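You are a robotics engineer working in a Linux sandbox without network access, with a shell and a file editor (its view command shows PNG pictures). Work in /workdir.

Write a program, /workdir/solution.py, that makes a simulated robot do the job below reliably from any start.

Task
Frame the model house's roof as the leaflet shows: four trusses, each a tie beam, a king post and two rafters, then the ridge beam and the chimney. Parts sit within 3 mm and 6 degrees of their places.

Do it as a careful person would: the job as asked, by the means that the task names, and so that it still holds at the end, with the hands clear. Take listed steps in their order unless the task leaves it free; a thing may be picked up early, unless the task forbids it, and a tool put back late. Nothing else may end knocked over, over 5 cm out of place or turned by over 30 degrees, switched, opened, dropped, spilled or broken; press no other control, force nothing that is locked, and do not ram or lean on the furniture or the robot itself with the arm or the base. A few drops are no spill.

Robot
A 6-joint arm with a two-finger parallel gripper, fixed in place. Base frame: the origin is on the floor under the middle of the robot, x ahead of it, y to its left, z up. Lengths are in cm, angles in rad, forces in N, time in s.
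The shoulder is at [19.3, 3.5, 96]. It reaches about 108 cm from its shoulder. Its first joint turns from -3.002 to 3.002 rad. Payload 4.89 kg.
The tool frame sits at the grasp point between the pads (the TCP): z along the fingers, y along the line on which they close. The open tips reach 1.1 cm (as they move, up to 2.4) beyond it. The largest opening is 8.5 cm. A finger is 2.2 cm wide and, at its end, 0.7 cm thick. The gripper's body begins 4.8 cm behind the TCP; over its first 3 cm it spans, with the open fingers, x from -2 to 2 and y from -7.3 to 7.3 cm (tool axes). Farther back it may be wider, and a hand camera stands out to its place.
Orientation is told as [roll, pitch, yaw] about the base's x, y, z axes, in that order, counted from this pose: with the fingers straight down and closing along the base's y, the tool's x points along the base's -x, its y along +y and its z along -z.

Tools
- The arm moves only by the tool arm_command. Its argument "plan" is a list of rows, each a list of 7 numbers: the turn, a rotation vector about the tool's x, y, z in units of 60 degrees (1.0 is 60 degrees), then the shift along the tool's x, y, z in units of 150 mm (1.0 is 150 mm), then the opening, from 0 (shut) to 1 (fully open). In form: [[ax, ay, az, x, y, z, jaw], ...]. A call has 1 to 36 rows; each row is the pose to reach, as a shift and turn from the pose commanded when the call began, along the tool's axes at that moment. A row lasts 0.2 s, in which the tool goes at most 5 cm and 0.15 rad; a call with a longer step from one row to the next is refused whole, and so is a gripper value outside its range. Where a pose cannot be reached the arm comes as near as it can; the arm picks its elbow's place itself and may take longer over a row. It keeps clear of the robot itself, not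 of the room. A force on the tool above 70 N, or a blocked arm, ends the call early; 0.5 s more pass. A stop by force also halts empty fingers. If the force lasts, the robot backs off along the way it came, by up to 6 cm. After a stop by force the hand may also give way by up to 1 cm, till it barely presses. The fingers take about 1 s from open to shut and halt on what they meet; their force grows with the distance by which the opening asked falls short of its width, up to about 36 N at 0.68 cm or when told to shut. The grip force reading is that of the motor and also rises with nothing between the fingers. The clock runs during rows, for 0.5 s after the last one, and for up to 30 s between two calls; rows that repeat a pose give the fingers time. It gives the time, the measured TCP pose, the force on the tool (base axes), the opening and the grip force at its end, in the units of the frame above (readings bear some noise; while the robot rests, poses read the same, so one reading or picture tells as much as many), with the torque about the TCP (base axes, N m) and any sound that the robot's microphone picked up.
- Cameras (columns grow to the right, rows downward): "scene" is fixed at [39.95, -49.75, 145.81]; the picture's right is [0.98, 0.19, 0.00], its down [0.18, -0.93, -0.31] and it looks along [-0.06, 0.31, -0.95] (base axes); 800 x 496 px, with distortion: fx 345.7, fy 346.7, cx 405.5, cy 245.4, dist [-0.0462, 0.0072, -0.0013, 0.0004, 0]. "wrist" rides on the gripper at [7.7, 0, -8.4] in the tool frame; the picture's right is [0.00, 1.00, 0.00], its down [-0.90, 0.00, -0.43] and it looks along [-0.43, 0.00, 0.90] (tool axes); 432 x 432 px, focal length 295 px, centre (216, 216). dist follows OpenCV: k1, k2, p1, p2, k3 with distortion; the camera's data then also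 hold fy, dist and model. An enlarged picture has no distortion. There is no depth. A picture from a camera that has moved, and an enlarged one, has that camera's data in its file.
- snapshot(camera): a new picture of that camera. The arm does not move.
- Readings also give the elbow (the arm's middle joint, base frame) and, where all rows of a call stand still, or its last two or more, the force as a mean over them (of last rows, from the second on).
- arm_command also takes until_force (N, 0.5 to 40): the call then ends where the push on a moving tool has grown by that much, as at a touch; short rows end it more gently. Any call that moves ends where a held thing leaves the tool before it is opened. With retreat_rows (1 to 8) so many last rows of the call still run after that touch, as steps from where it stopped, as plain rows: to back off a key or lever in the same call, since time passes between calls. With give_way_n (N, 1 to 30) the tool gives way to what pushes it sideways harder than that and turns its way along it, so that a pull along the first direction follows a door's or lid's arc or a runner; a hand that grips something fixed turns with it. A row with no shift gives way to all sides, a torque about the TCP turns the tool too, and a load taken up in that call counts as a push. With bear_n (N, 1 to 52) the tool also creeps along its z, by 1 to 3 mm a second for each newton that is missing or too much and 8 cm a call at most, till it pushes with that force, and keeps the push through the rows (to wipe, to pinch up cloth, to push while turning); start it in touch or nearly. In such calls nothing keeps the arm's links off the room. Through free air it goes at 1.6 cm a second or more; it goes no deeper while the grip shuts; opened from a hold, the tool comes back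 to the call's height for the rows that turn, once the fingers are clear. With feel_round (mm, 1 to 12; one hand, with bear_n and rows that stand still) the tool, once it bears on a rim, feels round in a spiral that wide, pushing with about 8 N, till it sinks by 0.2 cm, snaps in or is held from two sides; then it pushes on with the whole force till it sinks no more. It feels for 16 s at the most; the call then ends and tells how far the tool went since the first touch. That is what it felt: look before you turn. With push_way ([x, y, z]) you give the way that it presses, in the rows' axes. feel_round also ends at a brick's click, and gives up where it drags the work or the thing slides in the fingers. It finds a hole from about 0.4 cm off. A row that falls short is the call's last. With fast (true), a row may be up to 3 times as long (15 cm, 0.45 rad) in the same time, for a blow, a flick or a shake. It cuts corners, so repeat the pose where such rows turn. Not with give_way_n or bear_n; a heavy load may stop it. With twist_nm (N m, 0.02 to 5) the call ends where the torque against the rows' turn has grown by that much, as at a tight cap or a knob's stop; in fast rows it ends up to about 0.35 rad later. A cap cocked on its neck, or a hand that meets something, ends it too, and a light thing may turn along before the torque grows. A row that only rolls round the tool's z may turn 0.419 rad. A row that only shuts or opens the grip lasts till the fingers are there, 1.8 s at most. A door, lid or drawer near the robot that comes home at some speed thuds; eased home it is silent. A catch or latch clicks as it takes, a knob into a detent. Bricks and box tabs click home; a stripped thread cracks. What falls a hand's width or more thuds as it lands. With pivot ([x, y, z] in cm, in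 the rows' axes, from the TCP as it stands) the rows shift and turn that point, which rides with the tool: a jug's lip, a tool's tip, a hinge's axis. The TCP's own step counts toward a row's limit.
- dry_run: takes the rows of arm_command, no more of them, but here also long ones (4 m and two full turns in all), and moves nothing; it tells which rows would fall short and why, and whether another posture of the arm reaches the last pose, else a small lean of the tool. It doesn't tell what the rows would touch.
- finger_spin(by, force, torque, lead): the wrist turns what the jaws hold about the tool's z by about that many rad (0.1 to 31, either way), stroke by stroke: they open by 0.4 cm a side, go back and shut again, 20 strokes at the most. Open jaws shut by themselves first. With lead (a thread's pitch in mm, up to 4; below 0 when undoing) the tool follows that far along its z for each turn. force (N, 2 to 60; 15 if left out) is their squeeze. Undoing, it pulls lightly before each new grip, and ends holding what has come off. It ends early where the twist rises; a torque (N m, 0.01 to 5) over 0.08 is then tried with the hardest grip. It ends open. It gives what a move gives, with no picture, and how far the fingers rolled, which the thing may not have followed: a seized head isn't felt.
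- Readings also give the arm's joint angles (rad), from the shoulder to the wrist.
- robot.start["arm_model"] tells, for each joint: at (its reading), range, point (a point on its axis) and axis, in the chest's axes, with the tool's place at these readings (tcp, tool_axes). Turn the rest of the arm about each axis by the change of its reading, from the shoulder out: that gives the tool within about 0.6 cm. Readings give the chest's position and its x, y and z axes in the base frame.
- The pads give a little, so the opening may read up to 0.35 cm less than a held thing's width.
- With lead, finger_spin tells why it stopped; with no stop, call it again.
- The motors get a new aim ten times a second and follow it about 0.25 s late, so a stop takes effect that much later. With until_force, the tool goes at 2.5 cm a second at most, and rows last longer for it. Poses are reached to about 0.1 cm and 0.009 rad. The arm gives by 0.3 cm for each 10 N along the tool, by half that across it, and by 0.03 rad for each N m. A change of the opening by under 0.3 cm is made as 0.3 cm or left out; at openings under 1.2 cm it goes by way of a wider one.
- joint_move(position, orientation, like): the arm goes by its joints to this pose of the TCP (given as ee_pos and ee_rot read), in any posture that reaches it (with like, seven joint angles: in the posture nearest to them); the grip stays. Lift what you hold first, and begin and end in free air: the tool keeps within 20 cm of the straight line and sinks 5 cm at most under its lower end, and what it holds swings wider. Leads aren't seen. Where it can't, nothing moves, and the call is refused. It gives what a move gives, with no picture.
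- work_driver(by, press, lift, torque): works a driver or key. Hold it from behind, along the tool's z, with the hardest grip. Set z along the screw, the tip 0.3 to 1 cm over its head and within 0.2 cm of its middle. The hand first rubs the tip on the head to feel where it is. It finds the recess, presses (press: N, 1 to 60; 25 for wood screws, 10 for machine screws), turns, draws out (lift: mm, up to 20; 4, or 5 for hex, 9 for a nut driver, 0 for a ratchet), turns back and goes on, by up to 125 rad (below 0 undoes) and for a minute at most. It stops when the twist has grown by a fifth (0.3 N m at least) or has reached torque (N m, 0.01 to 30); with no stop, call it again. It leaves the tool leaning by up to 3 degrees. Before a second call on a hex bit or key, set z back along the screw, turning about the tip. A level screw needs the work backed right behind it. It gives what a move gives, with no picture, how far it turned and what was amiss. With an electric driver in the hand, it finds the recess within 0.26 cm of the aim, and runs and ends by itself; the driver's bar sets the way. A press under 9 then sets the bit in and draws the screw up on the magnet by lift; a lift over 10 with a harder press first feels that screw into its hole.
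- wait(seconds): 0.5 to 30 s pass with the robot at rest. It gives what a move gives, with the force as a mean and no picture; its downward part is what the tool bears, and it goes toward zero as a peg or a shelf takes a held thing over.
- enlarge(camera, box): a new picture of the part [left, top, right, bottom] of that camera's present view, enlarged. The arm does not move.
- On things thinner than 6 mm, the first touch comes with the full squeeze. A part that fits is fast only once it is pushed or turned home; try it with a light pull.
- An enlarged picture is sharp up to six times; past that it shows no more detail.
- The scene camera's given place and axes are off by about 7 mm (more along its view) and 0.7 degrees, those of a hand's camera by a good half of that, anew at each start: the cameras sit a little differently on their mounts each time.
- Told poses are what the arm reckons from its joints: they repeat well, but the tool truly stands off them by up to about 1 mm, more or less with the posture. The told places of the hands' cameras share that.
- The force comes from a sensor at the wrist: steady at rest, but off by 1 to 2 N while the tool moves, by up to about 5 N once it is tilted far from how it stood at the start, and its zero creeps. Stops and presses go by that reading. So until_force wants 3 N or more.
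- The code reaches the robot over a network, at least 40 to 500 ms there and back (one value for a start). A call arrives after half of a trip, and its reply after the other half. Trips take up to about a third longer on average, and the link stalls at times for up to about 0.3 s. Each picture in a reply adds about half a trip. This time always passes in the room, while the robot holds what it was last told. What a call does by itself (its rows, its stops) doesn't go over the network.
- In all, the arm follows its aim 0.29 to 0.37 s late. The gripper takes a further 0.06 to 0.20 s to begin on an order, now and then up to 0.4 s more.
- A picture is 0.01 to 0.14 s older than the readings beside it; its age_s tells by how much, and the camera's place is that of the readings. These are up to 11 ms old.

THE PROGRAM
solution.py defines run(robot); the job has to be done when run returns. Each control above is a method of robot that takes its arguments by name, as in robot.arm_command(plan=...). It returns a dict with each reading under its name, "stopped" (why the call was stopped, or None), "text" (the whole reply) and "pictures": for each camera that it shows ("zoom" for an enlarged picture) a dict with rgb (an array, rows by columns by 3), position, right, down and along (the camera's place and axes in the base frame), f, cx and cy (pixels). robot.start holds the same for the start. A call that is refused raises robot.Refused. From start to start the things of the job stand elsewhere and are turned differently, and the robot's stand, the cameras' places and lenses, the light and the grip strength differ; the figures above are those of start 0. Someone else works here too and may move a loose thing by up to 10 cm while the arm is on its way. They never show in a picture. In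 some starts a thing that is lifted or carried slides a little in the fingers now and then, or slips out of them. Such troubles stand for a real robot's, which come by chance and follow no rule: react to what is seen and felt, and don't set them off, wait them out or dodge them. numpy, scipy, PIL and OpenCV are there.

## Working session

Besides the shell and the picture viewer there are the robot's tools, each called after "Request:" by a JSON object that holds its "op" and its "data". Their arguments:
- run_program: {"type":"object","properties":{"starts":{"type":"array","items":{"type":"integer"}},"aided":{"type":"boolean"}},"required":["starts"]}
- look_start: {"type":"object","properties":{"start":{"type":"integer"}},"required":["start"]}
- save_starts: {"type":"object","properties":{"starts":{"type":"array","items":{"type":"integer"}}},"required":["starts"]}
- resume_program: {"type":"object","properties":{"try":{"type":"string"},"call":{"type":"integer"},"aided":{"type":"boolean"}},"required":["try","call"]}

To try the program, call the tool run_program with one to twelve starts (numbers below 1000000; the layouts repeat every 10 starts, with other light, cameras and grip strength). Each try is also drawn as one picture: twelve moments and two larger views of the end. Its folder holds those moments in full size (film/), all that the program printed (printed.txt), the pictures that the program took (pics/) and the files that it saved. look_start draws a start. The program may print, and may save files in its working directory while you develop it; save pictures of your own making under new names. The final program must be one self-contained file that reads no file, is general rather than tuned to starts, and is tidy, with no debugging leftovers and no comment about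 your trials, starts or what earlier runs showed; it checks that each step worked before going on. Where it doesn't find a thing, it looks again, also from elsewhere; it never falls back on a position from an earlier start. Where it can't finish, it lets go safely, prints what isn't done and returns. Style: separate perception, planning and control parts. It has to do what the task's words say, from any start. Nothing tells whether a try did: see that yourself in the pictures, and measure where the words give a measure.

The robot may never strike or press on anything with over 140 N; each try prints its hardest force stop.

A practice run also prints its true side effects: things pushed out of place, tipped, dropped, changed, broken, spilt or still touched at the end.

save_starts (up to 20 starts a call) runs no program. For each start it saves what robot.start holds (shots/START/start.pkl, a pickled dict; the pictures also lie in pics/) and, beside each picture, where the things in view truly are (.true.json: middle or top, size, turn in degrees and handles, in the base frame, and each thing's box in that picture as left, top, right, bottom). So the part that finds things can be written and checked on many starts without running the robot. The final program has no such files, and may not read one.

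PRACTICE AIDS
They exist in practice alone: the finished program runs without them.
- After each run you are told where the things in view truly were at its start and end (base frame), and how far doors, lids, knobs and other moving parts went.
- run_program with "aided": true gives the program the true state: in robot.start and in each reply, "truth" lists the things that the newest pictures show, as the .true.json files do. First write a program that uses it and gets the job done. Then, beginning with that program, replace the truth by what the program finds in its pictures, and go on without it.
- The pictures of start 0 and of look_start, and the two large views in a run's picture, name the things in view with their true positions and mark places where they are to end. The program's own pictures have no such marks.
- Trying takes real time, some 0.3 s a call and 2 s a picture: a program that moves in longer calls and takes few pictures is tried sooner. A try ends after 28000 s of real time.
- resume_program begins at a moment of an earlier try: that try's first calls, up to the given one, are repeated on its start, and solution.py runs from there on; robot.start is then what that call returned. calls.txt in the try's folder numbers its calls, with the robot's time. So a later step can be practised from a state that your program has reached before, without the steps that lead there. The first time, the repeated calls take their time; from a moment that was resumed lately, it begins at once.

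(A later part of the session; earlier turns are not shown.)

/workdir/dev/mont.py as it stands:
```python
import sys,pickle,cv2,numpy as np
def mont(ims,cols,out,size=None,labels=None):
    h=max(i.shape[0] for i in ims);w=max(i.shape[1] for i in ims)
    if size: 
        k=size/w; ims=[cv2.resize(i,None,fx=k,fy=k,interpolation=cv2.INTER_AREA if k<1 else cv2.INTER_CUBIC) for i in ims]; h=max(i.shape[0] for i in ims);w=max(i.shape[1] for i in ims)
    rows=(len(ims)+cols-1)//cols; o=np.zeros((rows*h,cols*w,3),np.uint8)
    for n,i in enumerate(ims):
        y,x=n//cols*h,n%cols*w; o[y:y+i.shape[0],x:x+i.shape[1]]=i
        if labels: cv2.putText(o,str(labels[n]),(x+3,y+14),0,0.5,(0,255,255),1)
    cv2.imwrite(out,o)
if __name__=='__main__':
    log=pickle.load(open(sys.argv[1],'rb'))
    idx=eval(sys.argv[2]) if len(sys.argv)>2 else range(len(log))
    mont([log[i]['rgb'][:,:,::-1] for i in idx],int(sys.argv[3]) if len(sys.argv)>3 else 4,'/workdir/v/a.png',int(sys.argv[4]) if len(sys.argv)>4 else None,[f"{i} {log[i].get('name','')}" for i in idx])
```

```bash
cd /workdir && cat src/70_survey* src/80_job*
```

```text
# ======================================================================================================
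# The job: looking around
# ======================================================================================================

MOST_ZOOM, SAFE_HEIGHT, MOST_DOUBTS = 2.5, 16.0, 3


class Surveyor:
    """Takes the hand and its camera around the table, and keeps the scene up to date.

    Doubts gather with each setback; when they are too many, the whole table is looked at anew.
    """

    def __init__(self, robot):
        self.arm, self.scene, self.kinematics = Arm(robot), Scene(), Kinematics(robot.start)
        self.lens = Lens(robot.start["pictures"]["wrist"], self.arm.tool)
        self.planner = Planner(self.kinematics, self.lens, self.scene)
        self.scene.table, self.doubts = self.arm.tool[2, 3] - 24, 0
        self.staggers = itertools.cycle((0.5, -0.25, 0.25, -0.5, 0.0))

    @property
    def gap(self):
        return round(self.arm.gap if self.scene.load else self.arm.opening, 1)

    def climb(self, height):
        """Takes the hand so much higher, and nearer to the robot if the arm is at full stretch."""
        T = self.kinematics.setting_out(self.arm.aim).raised(self.arm.aim, height) if height > 0 else None
        if T is not None:
            self.arm.feel(T, force=20)

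    def go(self, T):
        """Takes the hand to a pose by a clear way."""
        arm, safe_height = self.arm, self.scene.table + SAFE_HEIGHT
        legs = self.planner.way(arm.aim, T, self.gap)
        if legs is None and arm.aim[2, 3] < safe_height + 10:
            self.climb(5)
            legs = self.planner.way(arm.aim, T, self.gap)
        if legs and arm.follow(legs, safe_height):
            return
        self.planner.failed.append(T)
        if legs is None:
            raise Setback("no clear way for the arm")
        self.doubts = MOST_DOUBTS
        self.climb(4)
        raise Setback("the arm was stopped on its way")

    def look(self, points=None):
        """A view from where the hand is, enlarged as far as some points allow."""
        zoom, centre = 1.0, None
        if points is not None:
            pixels = self.lens.pixels(apply(inv(self.arm.tool), points))
            zoom = min(MOST_ZOOM, self.lens.size / (1.15 * np.ptp(pixels, axis=0).max() + 30))
            centre = (pixels.min(0) + pixels.max(0)) / 2
        view, load = View(self.arm.photograph(zoom, centre), self.lens, self.arm.gap), self.scene.load
        if load:
            view.riders.append(Body(load.kind, view.tool @ load.T, rides=True))
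        return view

    def look_round(self, points, count, distance, subject=None, taken=()):
        """Views of some points from different sides."""
        views = []
        for T in self.planner.viewpoints(points, count, distance, self.arm.aim, self.gap, subject, taken):
            self.go(T)
            views.append(self.look(points))
        if not views:
            raise Setback("no place to look from")
        return views

    def view_house(self, count):
        house = self.scene.house
        return self.look_round(np.vstack([body.corners for body in (house, *self.scene.built.values())]), count, 36, house)

    def view_table(self, stagger):
        """Views that cover the table around the house."""
        views = []
        for T in self.planner.survey(self.arm.aim, self.gap, stagger):
            self.go(T)
            views.append(self.look())
        return views

    def find_house(self):
        """Sweeps the camera across the front of the robot till the house shows."""
        height, views = self.scene.table + 27, []
        bearings = (-28, 0, 28, 56)[::1 if self.kinematics.bearing(self.arm.tool[:3, 3]) < 14 * DEG else -1]
        for reach, bearing in [(50, b) for b in (*bearings, 84, -56)] + [(64, b) for b in range(-42, 71, 28)]:
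            self.go(self.planner.overhead(bearing * DEG, reach, 0, height))
            views.append(self.look())
            if len(views) > 1 and self.scene.find_house(views[-2:], height):
                return views
        raise Setback("the house is not to be seen")

    def survey(self):
        """Finds the house, the camera's true seat and all that stands on the table."""
        self.arm.opening, self.lens.error = FULL_GAP, np.eye(4)
        views = self.find_house() + self.view_house(4) + self.view_table(0.0)
        if not self.scene.calibrate(views):
            raise Setback("the views do not agree on the house")
        self.scene.detect_layout(views)
        for body in [body for body in self.scene.bodies if body.merit < CERTAIN and body.kind != "leaflet"]:
            self.inspect(body)
        if any(self.scene.missing(kind) for kind in COUNTS):
            self.scene.detect_layout(views + self.view_table(next(self.staggers)))

    def inspect(self, body):
        """Has a close look at a thing from several sides; tells whether it is there."""
        if body is self.scene.house:
            return self.scene.examine(body, self.view_house(4))
        if self.scene.examine(body, self.look_round(body.corners, 2, 14 + 1.6 * body.shape.radius, body)):
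            return True
        self.scene.lose(body)
        return False

    def check_roof(self):
        """Sees whether all that was built still sits in its place; what bears a part that does is taken to do so too."""
        scene, views = self.scene, self.view_house(3)
        if scene.track(scene.house, views) < TRACKED["house"] and scene.examine(scene.house, views):
            scene.track(scene.house, views)
        for place, part in reversed(list(scene.built.items())):
            bears = any(below is place for above in scene.built for _, below in above.joints)
            if not bears and not (scene.confirm(part, views) and scene.enter(part)):
                self.inspect(part)
        return views

    def take_stock(self):
        """Looks at the house and the whole table anew."""
        self.doubts = 0
        self.scene.take_stock(self.check_roof() + self.view_table(next(self.staggers)))

    def search(self, kind):
        """Looks for a missing thing of a kind: around where it last was, and then all over the table."""
        scene, views = self.scene, []
        for body in [body for body in scene.lost if body.kind == kind][:1]:
            for radius, count, distance in ((11, 3, 30), (22, 4, 40)):
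                middle = np.r_[body.middle[:2], scene.table + 2]
                views += self.look_round(middle + rings(0, 0, [(radius, 0)], 12), count, distance, body, views)
                scene.review(views)
                if scene.detect(kind, views, middle[:2] - radius - 8, middle[:2] + radius + 8, kind in PARTS):
                    return
        missing = scene.missing(kind)
        self.take_stock()
        scene.lost = [body for body in scene.lost if body.kind != kind]
        if scene.missing(kind) >= missing:
            raise Setback(f"a {kind} is not to be found")


# ======================================================================================================
# The job: building
# ======================================================================================================

MOST_STEPS, MOST_SETBACKS = 200, 40
GOOD_ENOUGH = {"tie": 6.0, "post": 6.0, "rafter": 14.0, "ridge": 6.0, "chimney": 6.0}
# Attempt by attempt, where to try for a socket that was missed: along the pads, and across them.
PECKS = [[(0, 0)], [(0, 0), (0, 0.08), (0, -0.08)], [(0.12, 0), (-0.12, 0), (0.25, 0), (-0.25, 0)],
         [(0.2, 0.08), (-0.2, -0.08), (0.2, -0.08), (-0.2, 0.08)], [(0.42, 0), (-0.42, 0), (0.6, 0), (-0.6, 0)]]


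class Builder(Surveyor):
    """Takes the parts to their places, one carry at a time."""

    def __init__(self, robot):
        super().__init__(robot)
        self.latest = self.attempt = self.rechecked = None
        self.checked = 0

    def advance(self, places):
        """Takes the part that is easiest to get one hop nearer to its place."""
        kind = places[0].kind
        queue = self.planner.queue(kind, self.latest)
        if not queue:
            return self.search(kind)
        routes = []
        for goals, by_table in ((places[:1], False), (places[:1], True), (places, True))[:len(places) + 1]:
            for part, toll in queue:
                if not part.examined and (kind == "rafter" or not part.flat) and (not self.inspect(part) or part.bearer):
                    return None
                hops, cost = self.planner.route(part, goals, by_table=by_table)
                routes += [(cost + toll, part, hops[0])] if hops else []
                if cost + toll < GOOD_ENOUGH[kind] + 3 * by_table:
                    break
            if any(cost < GOOD_ENOUGH[kind] + 3 + 6 * by_table for cost, _, _ in routes):
                break
        if not routes:
            return self.drag([part for part, _ in queue])
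        _, part, hop = min(routes, key=lambda route: route[0])
        self.take(part, hop)
        return self.put(hop)

    def drag(self, parts):
        """Draws one of some parts, which no grasp reaches, into the open under the shut fingertips."""
        arm = self.arm
        for part in parts:
            plan = self.planner.drag(part)
            if plan:
                break
        else:
            raise Setback(f"no {parts[0].kind} can be reached")
        (T, travel), arm.opening, self.latest = plan, 0.0, part
        self.go(shift(0, 0, 4) @ T)
        self.planner.failed.append(T)
        arm.feel(shift(0, 0, -0.5) @ T, force=3, step=0.3)
        arm.rub(shift(travel) @ arm.aim, 4.0)
        self.scene.move(part, shift((arm.tool - T)[:3, 3] * (1, 1, 0)) @ part.T)
        arm.rise(5)
        self.inspect(part)

    def take(self, part, hop):
        """Takes a part from where it rests, and lifts it clear."""
        arm, scene, grasp = self.arm, self.scene, hop.grasp
        self.latest, self.attempt, arm.opening = part, part.T @ grasp.T, hop.to_take
        self.go(self.attempt @ shift(0, 0, -HOVER))
        view = self.look(part.corners)
        if not scene.follow(part, view) or part.merit < CERTAIN and not part.examined:
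            self.inspect(part)
            raise Setback(f"a {part.kind} is not where it was")
        scene.review([view])
        T = view.place(part) @ grasp.T
        distance, angle = apart(self.attempt, T)
        if distance > 0.8 or angle > 0.12 or self.planner.space(part).hand_room(T, hop.to_take) < -0.1:
            raise Setback(f"a {part.kind} lies otherwise than thought")
        if not arm.feel(T @ shift(0, 0, 2 - HOVER), T) and apart(arm.tool, T)[0] > 0.5:
            self.back_out(part, "the fingers met something on their way to")
        arm.grip(0)
        if abs(arm.gap - grasp.width) > 0.25:
            arm.grip(hop.to_take)
            self.back_out(part, "the fingers did not close on")
        scene.take_up(part, arm.tool, grasp)
        arm.held_width = grasp.width
        if not arm.feel(shift(0, 0, LIFT + part.sunk) @ arm.aim, force=15):
            arm.grip(hop.to_take)
            self.back_out(scene.set_down(arm.tool, part.sunk), "something holds back")

    def back_out(self, part, trouble):
        self.arm.draw_back(HOVER)
        self.inspect(part)
        raise Setback(f"{trouble} a {part.kind}")

    def sight(self, station):
        """Looks at the load over its station; tells the tool pose that would set it down there."""
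        scene, load, support = self.scene, self.scene.load, station.support
        view = self.look(np.vstack([apply(T, load.shape.corners) for T in (self.arm.tool @ load.T, station.T)]))
        if not scene.track_load(view):
            self.arm.rise(station.depth + 2)
            self.put_aside()
            raise Setback(f"the {load.kind} did not sit in the fingers as it should")
        if support is None:
            return station.T @ inv(load.T)
        if scene.track(support, [view]) < TRACKED[support.kind] * (0.5 if support is self.rechecked else 1):
            self.arm.rise(station.depth + 1)
            self.rechecked, self.attempt = support, self.attempt if support is self.rechecked else None
            self.inspect(support)
            raise Setback(f"the {support.kind} may have moved")
        play = scene.play(station.place) if station.place else np.eye(4)
        return view.place(support) @ play @ station.local @ inv(load.T)

    def aim_for(self, hop):
        """As sight; and makes sure that the hand still has room if the load has slid in it."""
        T, space = self.sight(hop.station), self.planner.space()
        distance, angle = apart(T, hop.station.T @ hop.grasp.T)
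        if (distance > 0.3 or angle > 0.05) and min(
                space.hand_room(T, hop.to_leave), space.hand_room(T, self.gap) - 0.15 * bool(hop.station.place)) < 0:
            raise Setback(f"the hand has no room to put the {self.scene.load.kind} down")
        return T

    def misfit(self, T):
        """How far the load's corners are, at most, from where they would be with the tool at T."""
        return np.abs(apply(self.arm.tool, self.scene.load.corners) - apply(T, self.scene.load.corners)).max(0)

    def put(self, hop):
        """Carries the load to its station, lets it down there and lets go."""
        arm, station = self.arm, hop.station
        self.attempt = station.T @ inv(self.scene.load.T)
        self.go(self.planner.lookout(station, self.gap))
        T = self.aim_for(hop)
        self.go(shift(station.berth + (station.depth + LIFT) * Z) @ T)
        for attempt in range(len(PECKS)):
            near = arm.feel(shift(station.berth + (station.depth + 1.3) * Z) @ T, shift(0, 0, station.depth + 0.5) @ T, force=5)
            if near and self.let_down(self.sight(station) if station.support else T, station, attempt):
                return self.let_go(hop.to_leave, station)
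            arm.rise(max(0.6, T[2, 3] + station.depth + 1.3 - arm.aim[2, 3]))
            T = self.aim_for(hop)
        raise Setback(f"the {self.scene.load.kind} does not go into its place")

    def thread(self, T, station, attempt):
        """Gets the load started on its pegs or in its hole, on later attempts by feeling about.

        Tells the tool pose that then sets it down, or None.
        """
        arm, across = self.arm, unit(T[:3, 1] * (1, 1, 0))
        for number, (a, b) in enumerate(PECKS[0 if station.place else attempt]):
            spot = shift(a * np.cross(across, Z) + b * across) @ T
            if number or self.misfit(spot)[:2].max() > 0.06:
                lifted = [shift(0, 0, 0.3) @ arm.aim] * (number > 0)
                arm.feel(*lifted, shift(0, 0, station.depth + 0.2) @ spot, force=5, step=0.2)
            _, twist = arm.press(shift(0, 0, station.depth - 0.45) @ spot, 12 if station.place else 5, 0.14)
            if arm.tool[2, 3] - T[2, 3] < station.depth - 0.25:
                return spot if twist < 0.2 + 0.05 * attempt else None
        if station.place and attempt >= 2:
            arm.feel_round()
            return T
        return None

    def let_down(self, T, station, attempt):
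        """Brings the load down from just above its station; tells whether it went home."""
        T = self.thread(T, station, attempt) if station.support else T
        if T is None:
            return False
        self.arm.press(shift(0, 0, -0.2) @ T, 12 if station.place else 5, 0.25)
        return (self.misfit(self.sight(station)) < (0.25 if station.place else (1.0, 1.0, 0.6))).all()

    def let_go(self, opening, station):
        """Opens the fingers, draws them back and sees how the part stands."""
        arm, scene = self.arm, self.scene
        arm.grip(opening)
        part = self.latest = scene.set_down(arm.tool, station.depth)
        part.T = part.T @ station.sag
        arm.draw_back(HOVER)
        seen = scene.follow(part, self.look(part.corners)) and (scene.enter(part) or not station.place)
        if not seen and not (self.inspect(part) and (part.bearer or not station.place)):
            raise Setback(f"the {part.kind} did not stay as it was put")
        self.rechecked, self.doubts = None, 0

    def put_aside(self):
        """Lays the load on a free stretch of the table, however it sits in the fingers."""
        self.go(self.planner.over_free_table(self.gap))
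        self.lay_down()

    def lay_down(self):
        """Lowers the load till it rests on whatever is below, and lets go."""
        arm = self.arm
        arm.feel(shift(0, 0, self.scene.table + fingertip(0) - arm.aim[2, 3]) @ arm.aim)
        arm.grip(min(FULL_GAP, arm.gap + 2))
        self.scene.drop(arm.tool)
        arm.draw_back(HOVER)

    def carry_on(self, places):
        """Finds a new route for a load whose first one has come to nothing."""
        load = self.scene.load
        part, held = Body(load.kind, self.arm.tool @ load.T), Grasp(inv(load.T), self.arm.held_width)
        for by_table in (False, True) if places[0].kind == load.kind else ():
            hops, _ = self.planner.route(part, places, held, by_table)
            if hops:
                return self.put(hops[0])
        return self.put_aside()

    def step(self):
        """Does what is most pressing; tells whether there was anything left to do."""
        scene, places, self.attempt = self.scene, self.scene.open_places(), None
        if scene.ground is None:
            self.survey()
        elif self.doubts >= MOST_DOUBTS:
            self.take_stock()
        elif scene.lost:
            self.search(scene.lost[0].kind)
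        elif scene.load:
            self.carry_on(places)
        elif len(scene.built) != self.checked and (not places or places in STEPS):
            self.check_roof()
            self.checked = len(scene.built)
        elif places:
            self.advance(places)
        else:
            return False
        return True

    def build(self):
        setbacks = 0
        for _ in range(MOST_STEPS):
            try:
                if setbacks >= MOST_SETBACKS or not self.step():
                    return
            except Slip as slip:
                print(f"Trying again: {slip}.")
                self.scene.drop(self.arm.tool)
                self.arm.grip(3.0)
            except (Setback, self.arm.robot.Refused) as trouble:
                print(f"Trying again: {trouble}.")
                self.planner.failed += [self.attempt] * (self.attempt is not None)
                setbacks, self.doubts = setbacks + 1, self.doubts + 1

    def finish(self):
        """Leaves the hand empty and clear, and says what is not done."""
        for release in (self.put_aside, self.lay_down):
            with contextlib.suppress(Setback, self.arm.robot.Refused):
                if self.scene.load:
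                    release()
        with contextlib.suppress(Setback, self.arm.robot.Refused):
            self.climb(self.scene.table + SAFE_HEIGHT + 6 - self.arm.aim[2, 3])
        undone = [place.name for step in STEPS for place in step if place not in self.scene.built]
        print(f"Not done: {', '.join(undone)}." if undone else "The roof is framed.")


def run(robot):
    builder = Builder(robot)
    builder.build()
    builder.finish()
```

```bash
cd /workdir && cat dev/tail.py dev/lib.py dev/sub.py dev/build.sh dev/lg
```

```text
# ---- development tail
import pickle, os, time, sys, traceback
np.set_printoptions(suppress=True,linewidth=200,precision=3)
CFG=eval(open('/workdir/dev/cfg.txt').read())
def show(T): return str(np.round(T[:3,3],2))+str(np.round(Rotation.from_matrix(T[:3,:3]).as_euler('xyz',degrees=True),1))
def lean(T): return f"lean {np.degrees(np.arccos(np.clip(-T[2,2],-1,1))):.0f} camz {T[2,0]:.2f}"
LOGF=open('log.txt','w'); D=dict(calls=0,pics=[],b=None,ck=0)
_print=print
def L(*a):
    b=D['b']; _print(f"[{D['calls']} t={b.arm.reading['t'] if b else 0:.0f}]",*a,file=LOGF,flush=True)
def print(*a): L('!!!',*a); _print(f"[{D['calls']}]",str(a[0])[:100])
class Counted:
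    def __init__(s,r): s.r=r; s.start=r.start; s.Refused=r.Refused
    def __getattr__(s,n):
        f=getattr(s.r,n)
        def g(**k):
            out=f(**k); D['calls']+=1; return out
        return g
def wrap(cls,name,after=None,before=None):
    f=getattr(cls,name)
    def g(s,*a,**k):
        t0=time.process_time(); pre=before(s,*a,**k) if before else None
        out=f(s,*a,**k)
        if after: after(s,out,pre,time.process_time()-t0,*a,**k)
        return out
    setattr(cls,name,g)
def note():
    if D['pics'] and D['pics'][-1].get('view') is not None:
        p=D['pics'][-1]; v=p['view']; sc=D['b'].scene
        p.update(bodies=[(b.kind,b.T) for b in sc.bodies],riders=[(b.kind,b.T) for b in v.riders[1:]],offset=v.offset)
def _photo(s,pic,pre,dt,*a):
    if D['pics']: D['pics'][-1].pop('view',None)
    D['pics'].append(dict({k:pic[k] for k in ('position','right','down','along','f','cx','cy')},jpg=cv2.imencode('.jpg',pic['rgb'],[1,97,cv2.IMWRITE_JPEG_SAMPLING_FACTOR,cv2.IMWRITE_JPEG_SAMPLING_FACTOR_444])[1],name=f"{D['calls']} {sys._getframe(4).f_code.co_name}",gap=s.gap,tool=s.tool,bodies=[]))
wrap(Arm,'photograph',_photo)
def _look(s,v,pre,dt,*a): D['pics'][-1]['view']=v; note()
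wrap(Surveyor,'look',_look)
def _send(s,ok,pre,dt,poses,**o):
    r=s.reading
    if CFG.get('verbose') or 'bear_n' in o or not ok and o.get('until_force') in (None,GUARD_FORCE,15,20,8) and sys._getframe(4).f_code.co_name!='press': L('   send',len(poses),list(o.values())[:1],ok,'off',(s.tool-poses[-1])[:3,3].round(2),'%.3f'%apart(s.tool,poses[-1])[1],'F',r['wrist_force'],'M',r['wrist_torque'],'gap',r['finger_gap'],(r['stopped'] or '')[:60],[l for l in r['text'].split('\n') if l.split(':')[0] not in r and l.strip()][:3] if not ok and not r['stopped'] else '',r.get('sound',''))
wrap(Arm,'send',_send)
wrap(Arm,'press',lambda s,o,p,dt,T,*a:L('  press',o[0],'twist %.2f'%o[1],'dF',(s.reading['wrist_force']-p).round(1),'short',(s.tool-T)[:3,3].round(2)),lambda s,*a:np.array(s.reading['wrist_force']))
wrap(Arm,'grip',lambda s,o,p,dt,op:L('  grip',op,'gap',s.gap,s.reading['grasp_force'],'F',s.reading['wrist_force']))
wrap(Scene,'find_house',lambda s,o,p,dt,*a:L('find_house',o,show(s.house.T) if o else '','%.1fs'%dt))
wrap(Scene,'calibrate',lambda s,o,p,dt,v:L('calibrated',show(s.house.T),show(v[0].lens.error),'%.2f'%s.merit(s.house,v,[]),v[0].lens.table_colour,'%.1fs'%dt))
wrap(Scene,'detect',lambda s,o,p,dt,k,*a:(note(),dt>.01 and L('detect',k,[(b.middle.round(1).tolist(),round(float(b.merit),2),b.flat) for b in o],'missing',s.missing(k),'%.1fs'%dt)))
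for n in ('follow','examine'): wrap(Scene,n,lambda s,o,p,dt,b,v,n=n:(note(),L(' ',n,f"pic {len(D['pics'])-1}",b.kind,o,'%.2f'%b.merit,b.flat,show(b.T),'moved',show(inv(p)@b.T))),lambda s,b,v:b.T)
wrap(Scene,'tell_apart',lambda s,o,p,dt,b,v,*a:o>-.08 and L('  tell_apart %.2f'%o,'load'*b.rides,'FLIPPED'*int(apart(p,b.T)[1]>1)),lambda s,b,*a:b.T)
wrap(Scene,'track_load',lambda s,o,p,dt,v:(note(),D.update(track='',load=f"pic {len(D['pics'])-1} load {s.load.merit:.2f} slid {(shift(0,0,-1.5)@s.load.T@inv(p)@shift(0,0,1.5))[[0,2],3].round(2)} {rotation_vector(s.load.T@inv(p))[1]/DEG:.1f}")),lambda s,v:s.load.T)
def _track(s,o,p,dt,b,v):
    note(); D['track']=f"{b.kind} {o:.2f} {(inv(p)@b.T)[:2,3].round(2)}"
    if len(v)>1: L('ROOF',D['track'],[round(float(s.merit(b,v,s.bodies)),2) for b in s.built.values()])
wrap(Scene,'track',_track,lambda s,b,v:b.T)
def _enter(s,o,p,dt,b):
    c=[(np.linalg.norm(Body(b.kind,s.house.T@T).middle-Body(b.kind,p[0]).middle)+apart(s.house.T@T,p[0])[1],P.name,T) for st in STEPS for P in st if P.kind==b.kind for T in P.poses]
    if c:
        e,n,T=min(c,key=lambda c:c[0])
        if e<2 and not (o and p[1]): L('ENTER',n,o,show(inv(s.house.T@T)@p[0]))
wrap(Scene,'enter',_enter,lambda s,b:(b.T,b.bearer))
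wrap(Planner,'drag',lambda s,o,p,dt,b:L('DRAG',b.kind,b.middle.round(1),o and (show(o[0]),lean(o[0]),o[1].round(1)),'%.1fs'%dt))
wrap(Builder,'put_aside',None,lambda s:L('PUT ASIDE'))
wrap(Surveyor,'take_stock',None,lambda s:L('TAKE STOCK'))
wrap(Scene,'lose',None,lambda s,b:L('LOSE',b.kind,b.middle.round(1),'%.2f'%b.merit))
wrap(Scene,'drop',None,lambda s,T:L('DROP',s.load.kind,apply(T,s.load.middle).round(1),'house frame',apply(inv(s.house.T)@T,s.load.middle).round(1)))
wrap(Planner,'route',lambda s,o,p,dt,b,*a,**k:L(' route',b.kind,b.middle.round(1),'%.1f'%o[1],[(float(h.grasp.width),float(h.to_take),h.station.support and h.station.support.kind,lean(h.station.T@h.grasp.T)) for h in o[0] or []],'%.1fs'%dt))
wrap(Builder,'take',None,lambda s,b,h:L('TAKE',b.kind,show(b.T),'tip',apply(h.grasp.T,(0,0,2.4)).round(1),lean(b.T@h.grasp.T)))
wrap(Builder,'put',None,lambda s,h:L('PUT',h.station.place.name if h.station.place else h.station.support and h.station.support.kind))
wrap(Builder,'sight',lambda s,o,p,dt,st:L('  sight',D['load'],D['track'],'off',show(inv(s.scene.house.T)@s.arm.tool@s.scene.load.T@inv(inv(s.scene.house.T)@o@s.scene.load.T))[:0],(inv(s.scene.house.T)[:3,:3]@(apply(s.arm.tool,s.scene.load.middle)-apply(o,s.scene.load.middle))).round(2),(inv(s.scene.house.T)[:3,:3]@rotation_vector(s.arm.tool@inv(o))/DEG).round(1)))
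def checkpoint(s,*a):
    sc=s.scene; note()
    if sc.load or D['ck']==D['calls']: return
    D['ck']=D['calls']
    keep={b:b.views for b in sc.bodies+sc.lost}; names=[p for st in STEPS for p in st]
    B=[dict({k:v for k,v in vars(b).items() if k not in('shape','views','bearer')},built=next((names.index(p) for p,q in sc.built.items() if q is b),None),lost=b in sc.lost,spot=b.shape is SPOT,latest=b is s.latest) for b in sc.bodies+sc.lost]
    pickle.dump(dict(B=B,start=D['start'],error=s.lens.error,colour=s.lens.table_colour,table=sc.table,bounds=sc.bounds,ground=sc.ground.points,aim=s.arm.aim,doubt=s.arm.doubt,opening=s.arm.opening,reading={k:v for k,v in s.arm.reading.items() if k!='pictures'},calls=D['calls']),open(f"ck{D['calls']}.pkl",'wb'))
    L('--- checkpoint',D['calls'],'built',len(sc.built))
    if len(sc.built)>=CFG.get('upto',99) or s.arm.reading['t']>CFG.get('tmax',1e9): raise SystemExit
wrap(Builder,'step',None,lambda s:s.scene.ground is not None and checkpoint(s))
def restore(robot,f):
    d=pickle.load(open(f,'rb')); robot.start=d['start']; s=Builder(robot); sc=s.scene; names=[p for st in STEPS for p in st]
    for e in d['B']:
        b=Body(e['kind'],e['T'],SPOT if e.get('spot') else None); vars(b).update({k:v for k,v in e.items() if k not in('built','lost','latest')}); (sc.lost if e['lost'] else sc.bodies).append(b)
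        if b.kind=='house': sc.house=b
        if e['built'] is not None: sc.built[names[e['built']]]=b; b.bearer=sc.house
        if e['latest']: s.latest=b
    s.lens.error,s.lens.table_colour,sc.table,sc.bounds,sc.ground=d['error'],d['colour'],d['table'],d['bounds'],ConvexHull(d['ground'])
    s.arm.aim,s.arm.doubt,s.arm.opening,s.arm.reading,D['calls'],D['start']=d['aim'],d['doubt'],d['opening'],d['reading'],d['calls'],d['start']
    return s
_follow=Arm.follow; RNG=np.random.default_rng()
def follow(s,legs,h):
    b=D['b']; load=b.scene.load if b else None
    if load is not None and not load.examined and not getattr(load,'tested',0) and CFG.get('sab'):
        load.tested=1
        if RNG.random()<CFG['sab'].get(load.kind,0) and D.setdefault('sab',{}).get(load.kind,0)<CFG.get('sabmax',2):
            D['sab'][load.kind]=D['sab'].get(load.kind,0)+1
            rows=[];st=s.aim
            for leg in legs:
                for r in eased([st,*leg]): rows+=r
                st=leg[-1]
            k=min(int(len(rows)*RNG.uniform(*CFG.get('sabat',(0,1)))),len(rows)-1); rows=(rows+rows[-1:]*2)[:k+3]
            if len(rows)>34: s.send(rows[:-20]); rows=rows[-20:]
            back=inv(s.aim); plan=[[*(rotation_vector(back@T)/(60*DEG)).tolist(),*((back@T)[:3,3]/15).tolist(),0.0 if i<len(rows)-3 else (s.gap+2)/8.5] for i,T in enumerate(rows)]
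            s.reading=s.robot.arm_command(plan=plan); s.aim=rows[-1]; L('SABOTAGE',k,s.reading.get('sound')); raise Slip('let go on purpose')
    return _follow(s,legs,h)
Arm.follow=follow
def run(robot):
    robot=Counted(robot)
    if CFG.get('resume'):
        fs=[CFG['resume']] if isinstance(CFG['resume'],str) else CFG['resume']; st=robot.start
        f=min(fs,key=lambda f:(lambda r:abs(r['t']-st['t'])/1000+np.abs(np.subtract(r['ee_pos'],st['ee_pos'])).sum())(pickle.load(open(f,'rb'))['reading']))
        b=restore(robot,f); b.checked=len(b.scene.built)
    else:
        st=robot.start; D['start']=dict(st,pictures={'wrist':dict(st['pictures']['wrist'],rgb=st['pictures']['wrist']['rgb'][:1])}); b=Builder(robot)
    D['b']=b
    global MOST_SETBACKS
    MOST_SETBACKS=CFG.get('setbacks',MOST_SETBACKS)
    try:
        b.build(); b.finish()
        if CFG.get('leaflet'):
            lf=b.scene.of_kind('leaflet')[0]; c=apply(lf.T,(LEAFLET_DEPTH/2,0,14)); n=lf.T[:3,:3]@unit((-28,0,LEAFLET_DEPTH+8))
            for d in (40,46,52):
                C=frame(-Z,-n,c+d*n); T=C@inv(b.lens.seat)@turn(X,0)
                if b.planner.space().room(T,b.gap)>2:
                    b.go(T)
                    for k,bx in enumerate(([40,90,220,230],[210,90,390,230],[40,200,220,340],[210,200,390,340])):
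                        cv2.imwrite(f'leaf{k}.jpg',robot.enlarge(camera='wrist',box=bx)['pictures']['zoom']['rgb'][:,:,::-1])
                    break
    except SystemExit: pass
    except Exception: _print(traceback.format_exc()[-900:]); L(traceback.format_exc())
    finally:
        note()
        for p in D['pics']: p.pop('view',None)
        pickle.dump(dict(log=D['pics'],error=b.lens.error,colour=b.lens.table_colour,start=D['start']),open('log.pkl','wb')); L('END cpu %.0f'%time.process_time()); LOGF.close()
import sys,pickle,glob,time
sys.path.insert(0,'/workdir/dev')
from mont import mont
for f in sorted(glob.glob('/workdir/src/*.py')): exec(compile(open(f).read(),f,'exec'))
np.set_printoptions(suppress=True,linewidth=200,precision=3)
def at(x,y,z,yaw,rx=0,ry=0): return shift(x,y,z)@turn(Z,yaw*DEG)@turn(Y,ry*DEG)@turn(X,rx*DEG)
def show(T): return str(np.round(T[:3,3],2))+str(np.round(Rotation.from_matrix(T[:3,:3]).as_euler('xyz',degrees=True),1))
def draw(view,bodies,k=2,others=None):
    im=cv2.resize(view.rgb[:,:,::-1],None,fx=k,fy=k,interpolation=cv2.INTER_CUBIC)
    for t in traces(bodies,[view],others or bodies):
        t.search(.12)
        for p,c,m,n in zip(t.pixels,t.clarity,t.miss,t.noise):
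            x,y=np.round((p+.5)*k-.5).astype(int); im[max(y,0):y+2,max(x,0):x+2]=(0,255,0) if c>.5 and abs(m)<1.5*n else (255,0,255)
    return im
def survey(s,run='009'):
    d=pickle.load(open(f'/workdir/runs/{run}_start{s}/log.pkl','rb')); st=d['start']
    tool=pose(Rotation.from_euler('xyz',st['ee_rot']).as_matrix(),st['ee_pos'])@DOWN
    lens=Lens(st['pictures']['wrist'],tool)
    return st,lens,[View(p,lens,p['gap']) for p in d['log']]
def true_house(st):
    t=[t for t in st['truth'] if t['name']=='model house'][0]
    return at(*t['centre'][:2],74,t['yaw'])@shift(1.75,0,0)
def calib0(lens,V):
    P=[]
    for v in V[:4]:
        p=Body('pads',v.tool,pads_shape(v.gap),True); v.riders.append(p); P.append(p)
    fit({p:np.zeros(6) for p in P},V[:4],[],[1.5,1.2,1,.6,.3,.2,.1,.1],lens_spread=np.r_[[.6]*3,[.0]*3])
    return P
def calib(lens,V,h,P):
    fit({h:np.array([1,1,1,.001,.001,.1])},V,[],[1.4,1,.6],drift=0)
    fit({h:np.array([1,1,1,.001,.001,.1]),**{p:np.zeros(6) for p in P}},V,[],[.45,.45,.35,.3,.2,.15,.1,.1,.1],lens_spread=np.r_[[.3]*3,[.01]*3])
NAMES={'rafter':'rafter','tie beam':'tie','king post':'post','model house':'house'}
def compare(bodies,truth):
    out=[]
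    for t in truth:
        k=NAMES.get(t['name']); c=[b for b in bodies if b.kind==k]
        if not c: out.append(f"NO {k}"); continue
        b=min(c,key=lambda b:np.linalg.norm(b.middle-t['centre'])); d=np.linalg.norm(b.middle-t['centre'])
        dy=(np.degrees(np.arctan2(b.T[1,0],b.T[0,0]))-t['yaw']+180)%360-180; tilt=np.degrees(np.arccos(b.T[2,2]))
        if k!='rafter': dy=(dy+90)%180-90
        bad=d>.35 or 3<abs(dy)<177
        if bad: out.append(f"{k} {t['centre']} d={d:.2f} dy={dy:.0f} tilt {tilt:.0f}/{t['tilt']} m={b.merit:.2f}")
        elif abs(dy)>90: out.append('flip')
    return out
def load_det(s):
    st,lens,V=survey(s); lens.table_colour=table_colour(V[:4]); sc=Scene()
    B,lens.error,O=pickle.load(open(f'/workdir/dev/det{s}.pkl','rb'))
    for v,o in zip(V,O): v.offset=o
    for k,T,f in B: b=Body(k,T); b.flat=f; sc.bodies.append(b)
    sc.house=sc.bodies[0]; sc.table=sc.house.T[2,3]; sc.low,sc.high=sc.house.middle[:2]-(45,70),sc.house.middle[:2]+(50,70)
    return st,lens,V,sc
def load_old(s):
    st,lens,V,sc=load_det(s); kin=Kinematics(st); pl=Planner(kin,lens,sc)
    sc.house.T[2,3]-=.18; sc.table-=.18
    for b in sc.bodies[1:]:
        if b.flat: b.T[2,3]+=sc.table+RACK_PLATE*(b.kind=='post')-apply(b.T,b.shape.corners)[:,2].min()
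    sc.ground=ConvexHull(np.vstack([apply(b.T,b.shape.corners)[:,:2] for b in sc.bodies if b.kind!='leaflet']))
    return st,lens,V,sc,kin,pl
def rundir(r): return sorted(glob.glob(f'/workdir/runs/{r}' if '_' in r else f'/workdir/runs/{r}_*'))[0]
def logged(r):
    d=pickle.load(open(rundir(r)+'/log.pkl','rb')); st=d['start']
    tool=pose(Rotation.from_euler('xyz',st['ee_rot']).as_matrix(),st['ee_pos'])@DOWN
    lens=Lens(st['pictures']['wrist'],tool); lens.error=d['error']; lens.table_colour=d['colour']; d['lens']=lens
    def V(i):
        p=d['log'][i]; v=View(dict(p,rgb=cv2.imdecode(p['jpg'],1)),lens,p['gap']); v.offset=p.get('offset',v.offset)
        R=[Body(k,T,rides=True) for k,T in p.get('riders',[]) if k in SHAPES]; v.riders+=R
        return v,[Body(k,T) for k,T in p['bodies']],R
    return d,V
def ckload(r,n=None):
    fs=sorted(glob.glob(rundir(r)+'/ck*.pkl'),key=lambda f:int(f.split('ck')[-1][:-4]))
    f=[f for f in fs if n is None or int(f.split('ck')[-1][:-4])<=n][-1]
    d=pickle.load(open(f,'rb'))
    class R: start=d['start']
    s=Builder(R); sc=s.scene; names=[p for st in STEPS for p in st]
    for e in d['B']:
        b=Body(e['kind'],e['T'],SPOT if e.get('spot') else None); vars(b).update({k:v for k,v in e.items() if k not in('built','lost','latest')}); (sc.lost if e['lost'] else sc.bodies).append(b)
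        if b.kind=='house': sc.house=b
        if e['built'] is not None: sc.built[names[e['built']]]=b; b.bearer=sc.house
    s.lens.error,s.lens.table_colour,sc.table,sc.bounds,sc.ground=d['error'],d['colour'],d['table'],d['bounds'],ConvexHull(d['ground'])
    s.arm.aim,s.arm.opening,s.arm.reading=d['aim'],d['opening'],d['reading']
    return s
def desc(T): return f"lean {np.degrees(np.arccos(np.clip(-T[2,2],-1,1))):.0f} camz {T[2,0]:.2f}"
def plan_view(sc,path='/workdir/v/a.png',k=9,extra=()):
    P=np.vstack([apply(b.T,b.shape.corners) for b in sc.bodies]); lo,hi=P.min(0)-4,P.max(0)+4
    im=np.full((int((hi[0]-lo[0])*k),int((hi[1]-lo[1])*k),3),255,np.uint8)
    px=lambda p:np.round(np.c_[(hi[1]-p[:,1])*k,(hi[0]-p[:,0])*k]).astype(np.int32)
    for b in list(sc.bodies)+list(extra):
        col={'rafter':(0,0,200),'post':(0,0,0),'tie':(0,160,160),'hand':(255,0,0)}.get(b.kind,(120,120,120))
        for h in b.shape.hulls: cv2.polylines(im,[cv2.convexHull(px(apply(b.T,h)))],True,col,1)
    if path: cv2.imwrite(path,im)
    return im
def sub(f,*pairs):
    f='/workdir/'+f; s=open(f).read()
    for a,b in pairs:
        assert a in s,(f,a)
        s=s.replace(a,b)
    open(f,'w').write(s)
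def between(f,a,b,new):
    f='/workdir/'+f; s=open(f).read(); i=s.index(a); j=s.index(b,i) if b else len(s)
    open(f,'w').write(s[:i]+new+s[j:])
#!/bin/bash
# dev/build.sh [extra files]: joins the sources (and a development tail) into solution.py
cd /workdir && cat src/*.py "$@" > solution.py && python3 -c "import ast;ast.parse(open('solution.py').read())" && wc -l solution.py
#!/bin/bash
# dev/lg RUN_startS from to
awk -F'[][ ]' -v a=$2 -v b=$3 '$2>=a && $2<=b' /workdir/runs/$1/log.txt | grep -v checkpoint | sed -e 's/  */ /g' -e 's/\[ /[/g' -e 's/ \]/]/g' -e 's/ t=[0-9]*//' | cut -c1-${4:-170}
```

```bash
cd /workdir && cat dev/seat.py && python3 dev/seat.py 023 | tail -60
```

```text
import re,glob,sys,collections,numpy as np
S=collections.defaultdict(list); F=collections.defaultdict(list)
vec=lambda s:np.array(list(map(float,s.split())))
for f in sorted(sum([glob.glob(f'/workdir/runs/{r}_start*/log.txt') for r in sys.argv[1:]],[])):
    L=open(f).read().split('\n'); put=None; run=f.split('/')[-2]
    for i,l in enumerate(L):
        m=re.search(r"route rafter .*\[\((\S+), \S+, 'house', 'lean (\d+) camz (\S+)'\)\]",l)
        if m: gr=(m[1],int(round(int(m[2])/15)*15)*(1 if float(m[3])>=0 else -1))
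        m=re.search(r'PUT (.*)',l)
        if m: put=m[1]; P=[]; first=True
        m=re.search(r'press (\w+) twist (\S+) dF \[(.*?)\] short \[(.*?)\]',l)
        if m: P.append((m[1],float(m[2]),vec(m[3]),vec(m[4])))
        m=re.search(r'sight .*slid \[(.*?)\] (\S+) .* off +\[(.*?)\] \[(.*?)\]',l)
        if m and put and P and put not in('house','holder','None'):
            off=vec(m[3]); ok=len(P)>1 and off[2]<.25 and 'grip' in L[i+1]; k=put.split()[0]
            F[k,ok].append((P[0][2][2],P[0][3][2],P[0][1]))
            if k=='rafter' and first:
                sg=-1 if 'chimney' in put else 1
                S[gr].append((run[-2:],ok,sg*off[0],sg*off[1],off[2]))
            P=[]; first=False
for k,v in sorted(F.items()):
    v=np.array(v); print(k,len(v),'dFz',np.percentile(v[:,0],(0,10,50,90,97,100)).round(1),'short',np.percentile(v[:,1],(0,50,90,100)).round(2),'twist',np.percentile(v[:,2],(50,90,100)).round(2))
for g,v in sorted(S.items()):
    ok=np.array([x[2:] for x in v if x[1]]).reshape(-1,3)
    print(g,len(ok),'/',len(v),'outward,side,z',ok.mean(0).round(3),ok.std(0).round(3),'failed in',[x[0] for x in v if not x[1]])
('chimney', False) 5 dFz [-0.3 -0.1  0.9  1.2  1.3  1.3] short [-0.05  0.07  0.48  0.49] twist [0.03 0.2  0.28]
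('chimney', True) 9 dFz [-0.8 -0.2  0.3  2.6  8.1 10.4] short [-0.05  0.    0.12  0.48] twist [0.05 0.18 0.19]
('king', False) 6 dFz [ 8.7  9.  10.4 11.3 11.4 11.4] short [0.39 0.46 0.46 0.47] twist [0.08 0.12 0.14]
('king', True) 36 dFz [-1.5 -0.5  0.   0.6  0.8 10.7] short [-0.09 -0.01  0.04  0.47] twist [0.04 0.14 0.2 ]
('rafter', False) 9 dFz [3.4 3.6 4.7 9.  9.4 9.6] short [0.1  0.18 0.24 0.24] twist [0.06 0.16 0.26]
('rafter', True) 72 dFz [-0.8 -0.4  0.1  0.8  2.1 11.7] short [-0.08 -0.01  0.06  0.21] twist [0.04 0.1  0.19]
('ridge', True) 9 dFz [-1.1 -0.6 -0.1  0.3  0.5  0.5] short [-0.04  0.    0.04  0.06] twist [0.06 0.09 0.11]
('tie', False) 1 dFz [0. 0. 0. 0. 0. 0.] short [0.03 0.03 0.03 0.03] twist [0.13 0.13 0.13]
('tie', True) 36 dFz [-0.8 -0.6  0.   0.6  0.8  1.1] short [-0.09 -0.    0.02  0.05] twist [0.04 0.1  0.17]
('1.35', -60) 1 / 1 outward,side,z [-0.02  0.    0.02] [0. 0. 0.] failed in []
('1.35', 60) 2 / 2 outward,side,z [ 0.06   0.035 -0.065] [0.03  0.015 0.025] failed in []
('1.35', 75) 3 / 4 outward,side,z [ 0.043 -0.007 -0.047] [0.026 0.049 0.017] failed in ['62']
('1.4', -60) 1 / 1 outward,side,z [-0.12 -0.04  0.03] [0. 0. 0.] failed in []
('1.4', 0) 7 / 7 outward,side,z [-0.027 -0.016 -0.   ] [0.029 0.044 0.018] failed in []
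('1.4', 15) 1 / 1 outward,side,z [-0.06 -0.04 -0.07] [0. 0. 0.] failed in []
('1.4', 30) 13 / 14 outward,side,z [-0.003  0.008 -0.077] [0.027 0.028 0.039] failed in ['54']
('1.4', 45) 6 / 6 outward,side,z [ 0.025  0.003 -0.03 ] [0.029 0.041 0.051] failed in []
('1.4', 60) 28 / 32 outward,side,z [ 0.005 -0.015  0.002] [0.042 0.022 0.033] failed in ['53', '58', '58', '58']
('1.4', 75) 7 / 8 outward,side,z [-0.003  0.001 -0.039] [0.031 0.024 0.016] failed in ['55']
```

```bash
cd /workdir && cat dev/t3.py; echo ------; cat dev/t.py; ls -la /tmp/h*.pkl
```

```text
# collects, for logged sights and made-up slides, all hypotheses of the load tracker
exec(open('/workdir/dev/lib.py').read())
rng=np.random.default_rng(1); OUT=[]
PAD=shift(0,0,1.5)
slides = [shift(x, 0, z) @ turn(Y, angle) for angle in (0, -0.15, 0.15, -0.3, 0.3, -0.5, 0.5) for x, z in ((0, 0), (-0.6, 0), (0.6, 0), (0, 0.6))]
def hyps(v,B,start,true):
    rider=v.riders[-1]; H=[]
    known=[b for b in B]; keep=v.riders; v.riders=keep[:-1]
    vote,nearest=votes(v,rider.kind,[b for b in B if b.kind=='house']+[b for b in B if b.kind!='house']); v.riders=keep
    for number, slide in enumerate([np.eye(4)] + slides):
        rider.T = v.tool @ PAD @ slide @ inv(PAD) @ start
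        fit({rider: SLID if number else GRIPPED}, [v], B, (0.45, 0.45)[:2 * number] + FROM_NEAR, v.tool[:3, :3])
        good, total = sum([t.tally() for t in traces([rider], [v], B)], np.zeros((2, 3)))
        L=inv(v.tool)@rider.T; n=0.25*(rider.shape.edge_kind!=PEG).sum()
        S=inv(PAD)@L@inv(start)@PAD
        err=np.linalg.norm(apply(L,rider.shape.corners)-apply(true,rider.shape.corners),axis=1).max()
        H.append((*(good/n),*(total/n),np.linalg.norm(S[:3,3]),apart(S,np.eye(4))[1],err))
    return np.array(H)
for s in sys.argv[2:]:
    d,V=logged(s); lastok=None
    for i,p in enumerate(d['log']):
        if not p['name'].endswith('sight') or not p.get('riders'): continue
        k=p['riders'][-1][0]
        special=s=='023_start62' and i in (238,239,240,241,242,243,250)
        if not special and rng.random()>{'rafter':.2,'tie':.5,'post':.5}.get(k,1): continue
        v,B,R=V(i); true=inv(v.tool)@R[-1].T
        if special: v2,_,R2=V(251); true=inv(v2.tool)@R2[-1].T
        elif agreement(R[-1],[v],B)[0]<.8: continue
        for name,S in (('none',shift(rng.normal(0,.06,3)*(1,0,1))),('shift',shift(apply(turn(Y,rng.uniform(0,6.3)),(rng.uniform(.25,.9),0,0)))),('turn',turn(Y,rng.choice((-1,1))*rng.uniform(2,15)*DEG))):
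            OUT.append((s,i,k,name,hyps(v,B,PAD@S@inv(PAD)@true,true)))
pickle.dump(OUT,open(sys.argv[1],'wb'))
------
import pickle,numpy as np,collections
np.set_printoptions(suppress=True,linewidth=200,precision=2)
O=pickle.load(open('/tmp/h1.pkl','rb'))+pickle.load(open('/tmp/h2.pkl','rb'))
def cur(H):
    g,t=H[:,:3].sum(1),H[:,3:6].sum(1); s=(g+.06*(np.arange(len(H))==0))/(t+.06)
    n=next((k for k in range(len(H)) if s[k]>.88),len(H)-1); return s[:n+1].argmax()
def lr(base,bonus,pa,pd,stop,w=1):
    def f(H):
        W=np.array([1,w,w]); g,t=H[:,:3]@W,H[:,3:6]@W; s=g-base*t+bonus*(np.arange(len(H))==0)-pa*H[:,7]-pd*H[:,6]
        if (g[0]+.06)/(t[0]+.06)>stop: return 0
        return s.argmax()
    return f
V={'cur':cur,'.6/.03/.1/.03':lr(.6,.03,.1,.03,.9),'.6/.02/.2/.05':lr(.6,.02,.2,.05,.9),'.5/.03/.2/.05':lr(.5,.03,.2,.05,.9),'.7/.02/.1/.03':lr(.7,.02,.1,.03,.9),'w2':lr(.6,.03,.1,.03,.9,2),'nostop':lr(.6,.03,.1,.03,1.1),'best':lambda H:H[:,8].argmin()}
print(list(V))
for k in ('tie','post','rafter','ridge','chimney'):
    for n in ('none','shift','turn'):
        C=[o[4] for o in O if o[2]==k and o[3]==n]
        E={vn:np.array([H[f(H),8] for H in C]) for vn,f in V.items()}
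        print(f'{k:8}{n:6}{len(C):3}',' | '.join(f"{(e>.15).sum():2} {(e>.4).sum():2} {(e>1).sum():2}" for e in E.values()))
print([o[4] for o in O if o[0]=='023_start62' and o[1]==238][0][[0,1,2,3,4,5,9,21,22,25,26]])
-rw-r--r-- 1 agent agent 680424 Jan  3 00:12 /tmp/h1.pkl
-rw-r--r-- 1 agent agent 795812 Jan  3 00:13 /tmp/h2.pkl
```

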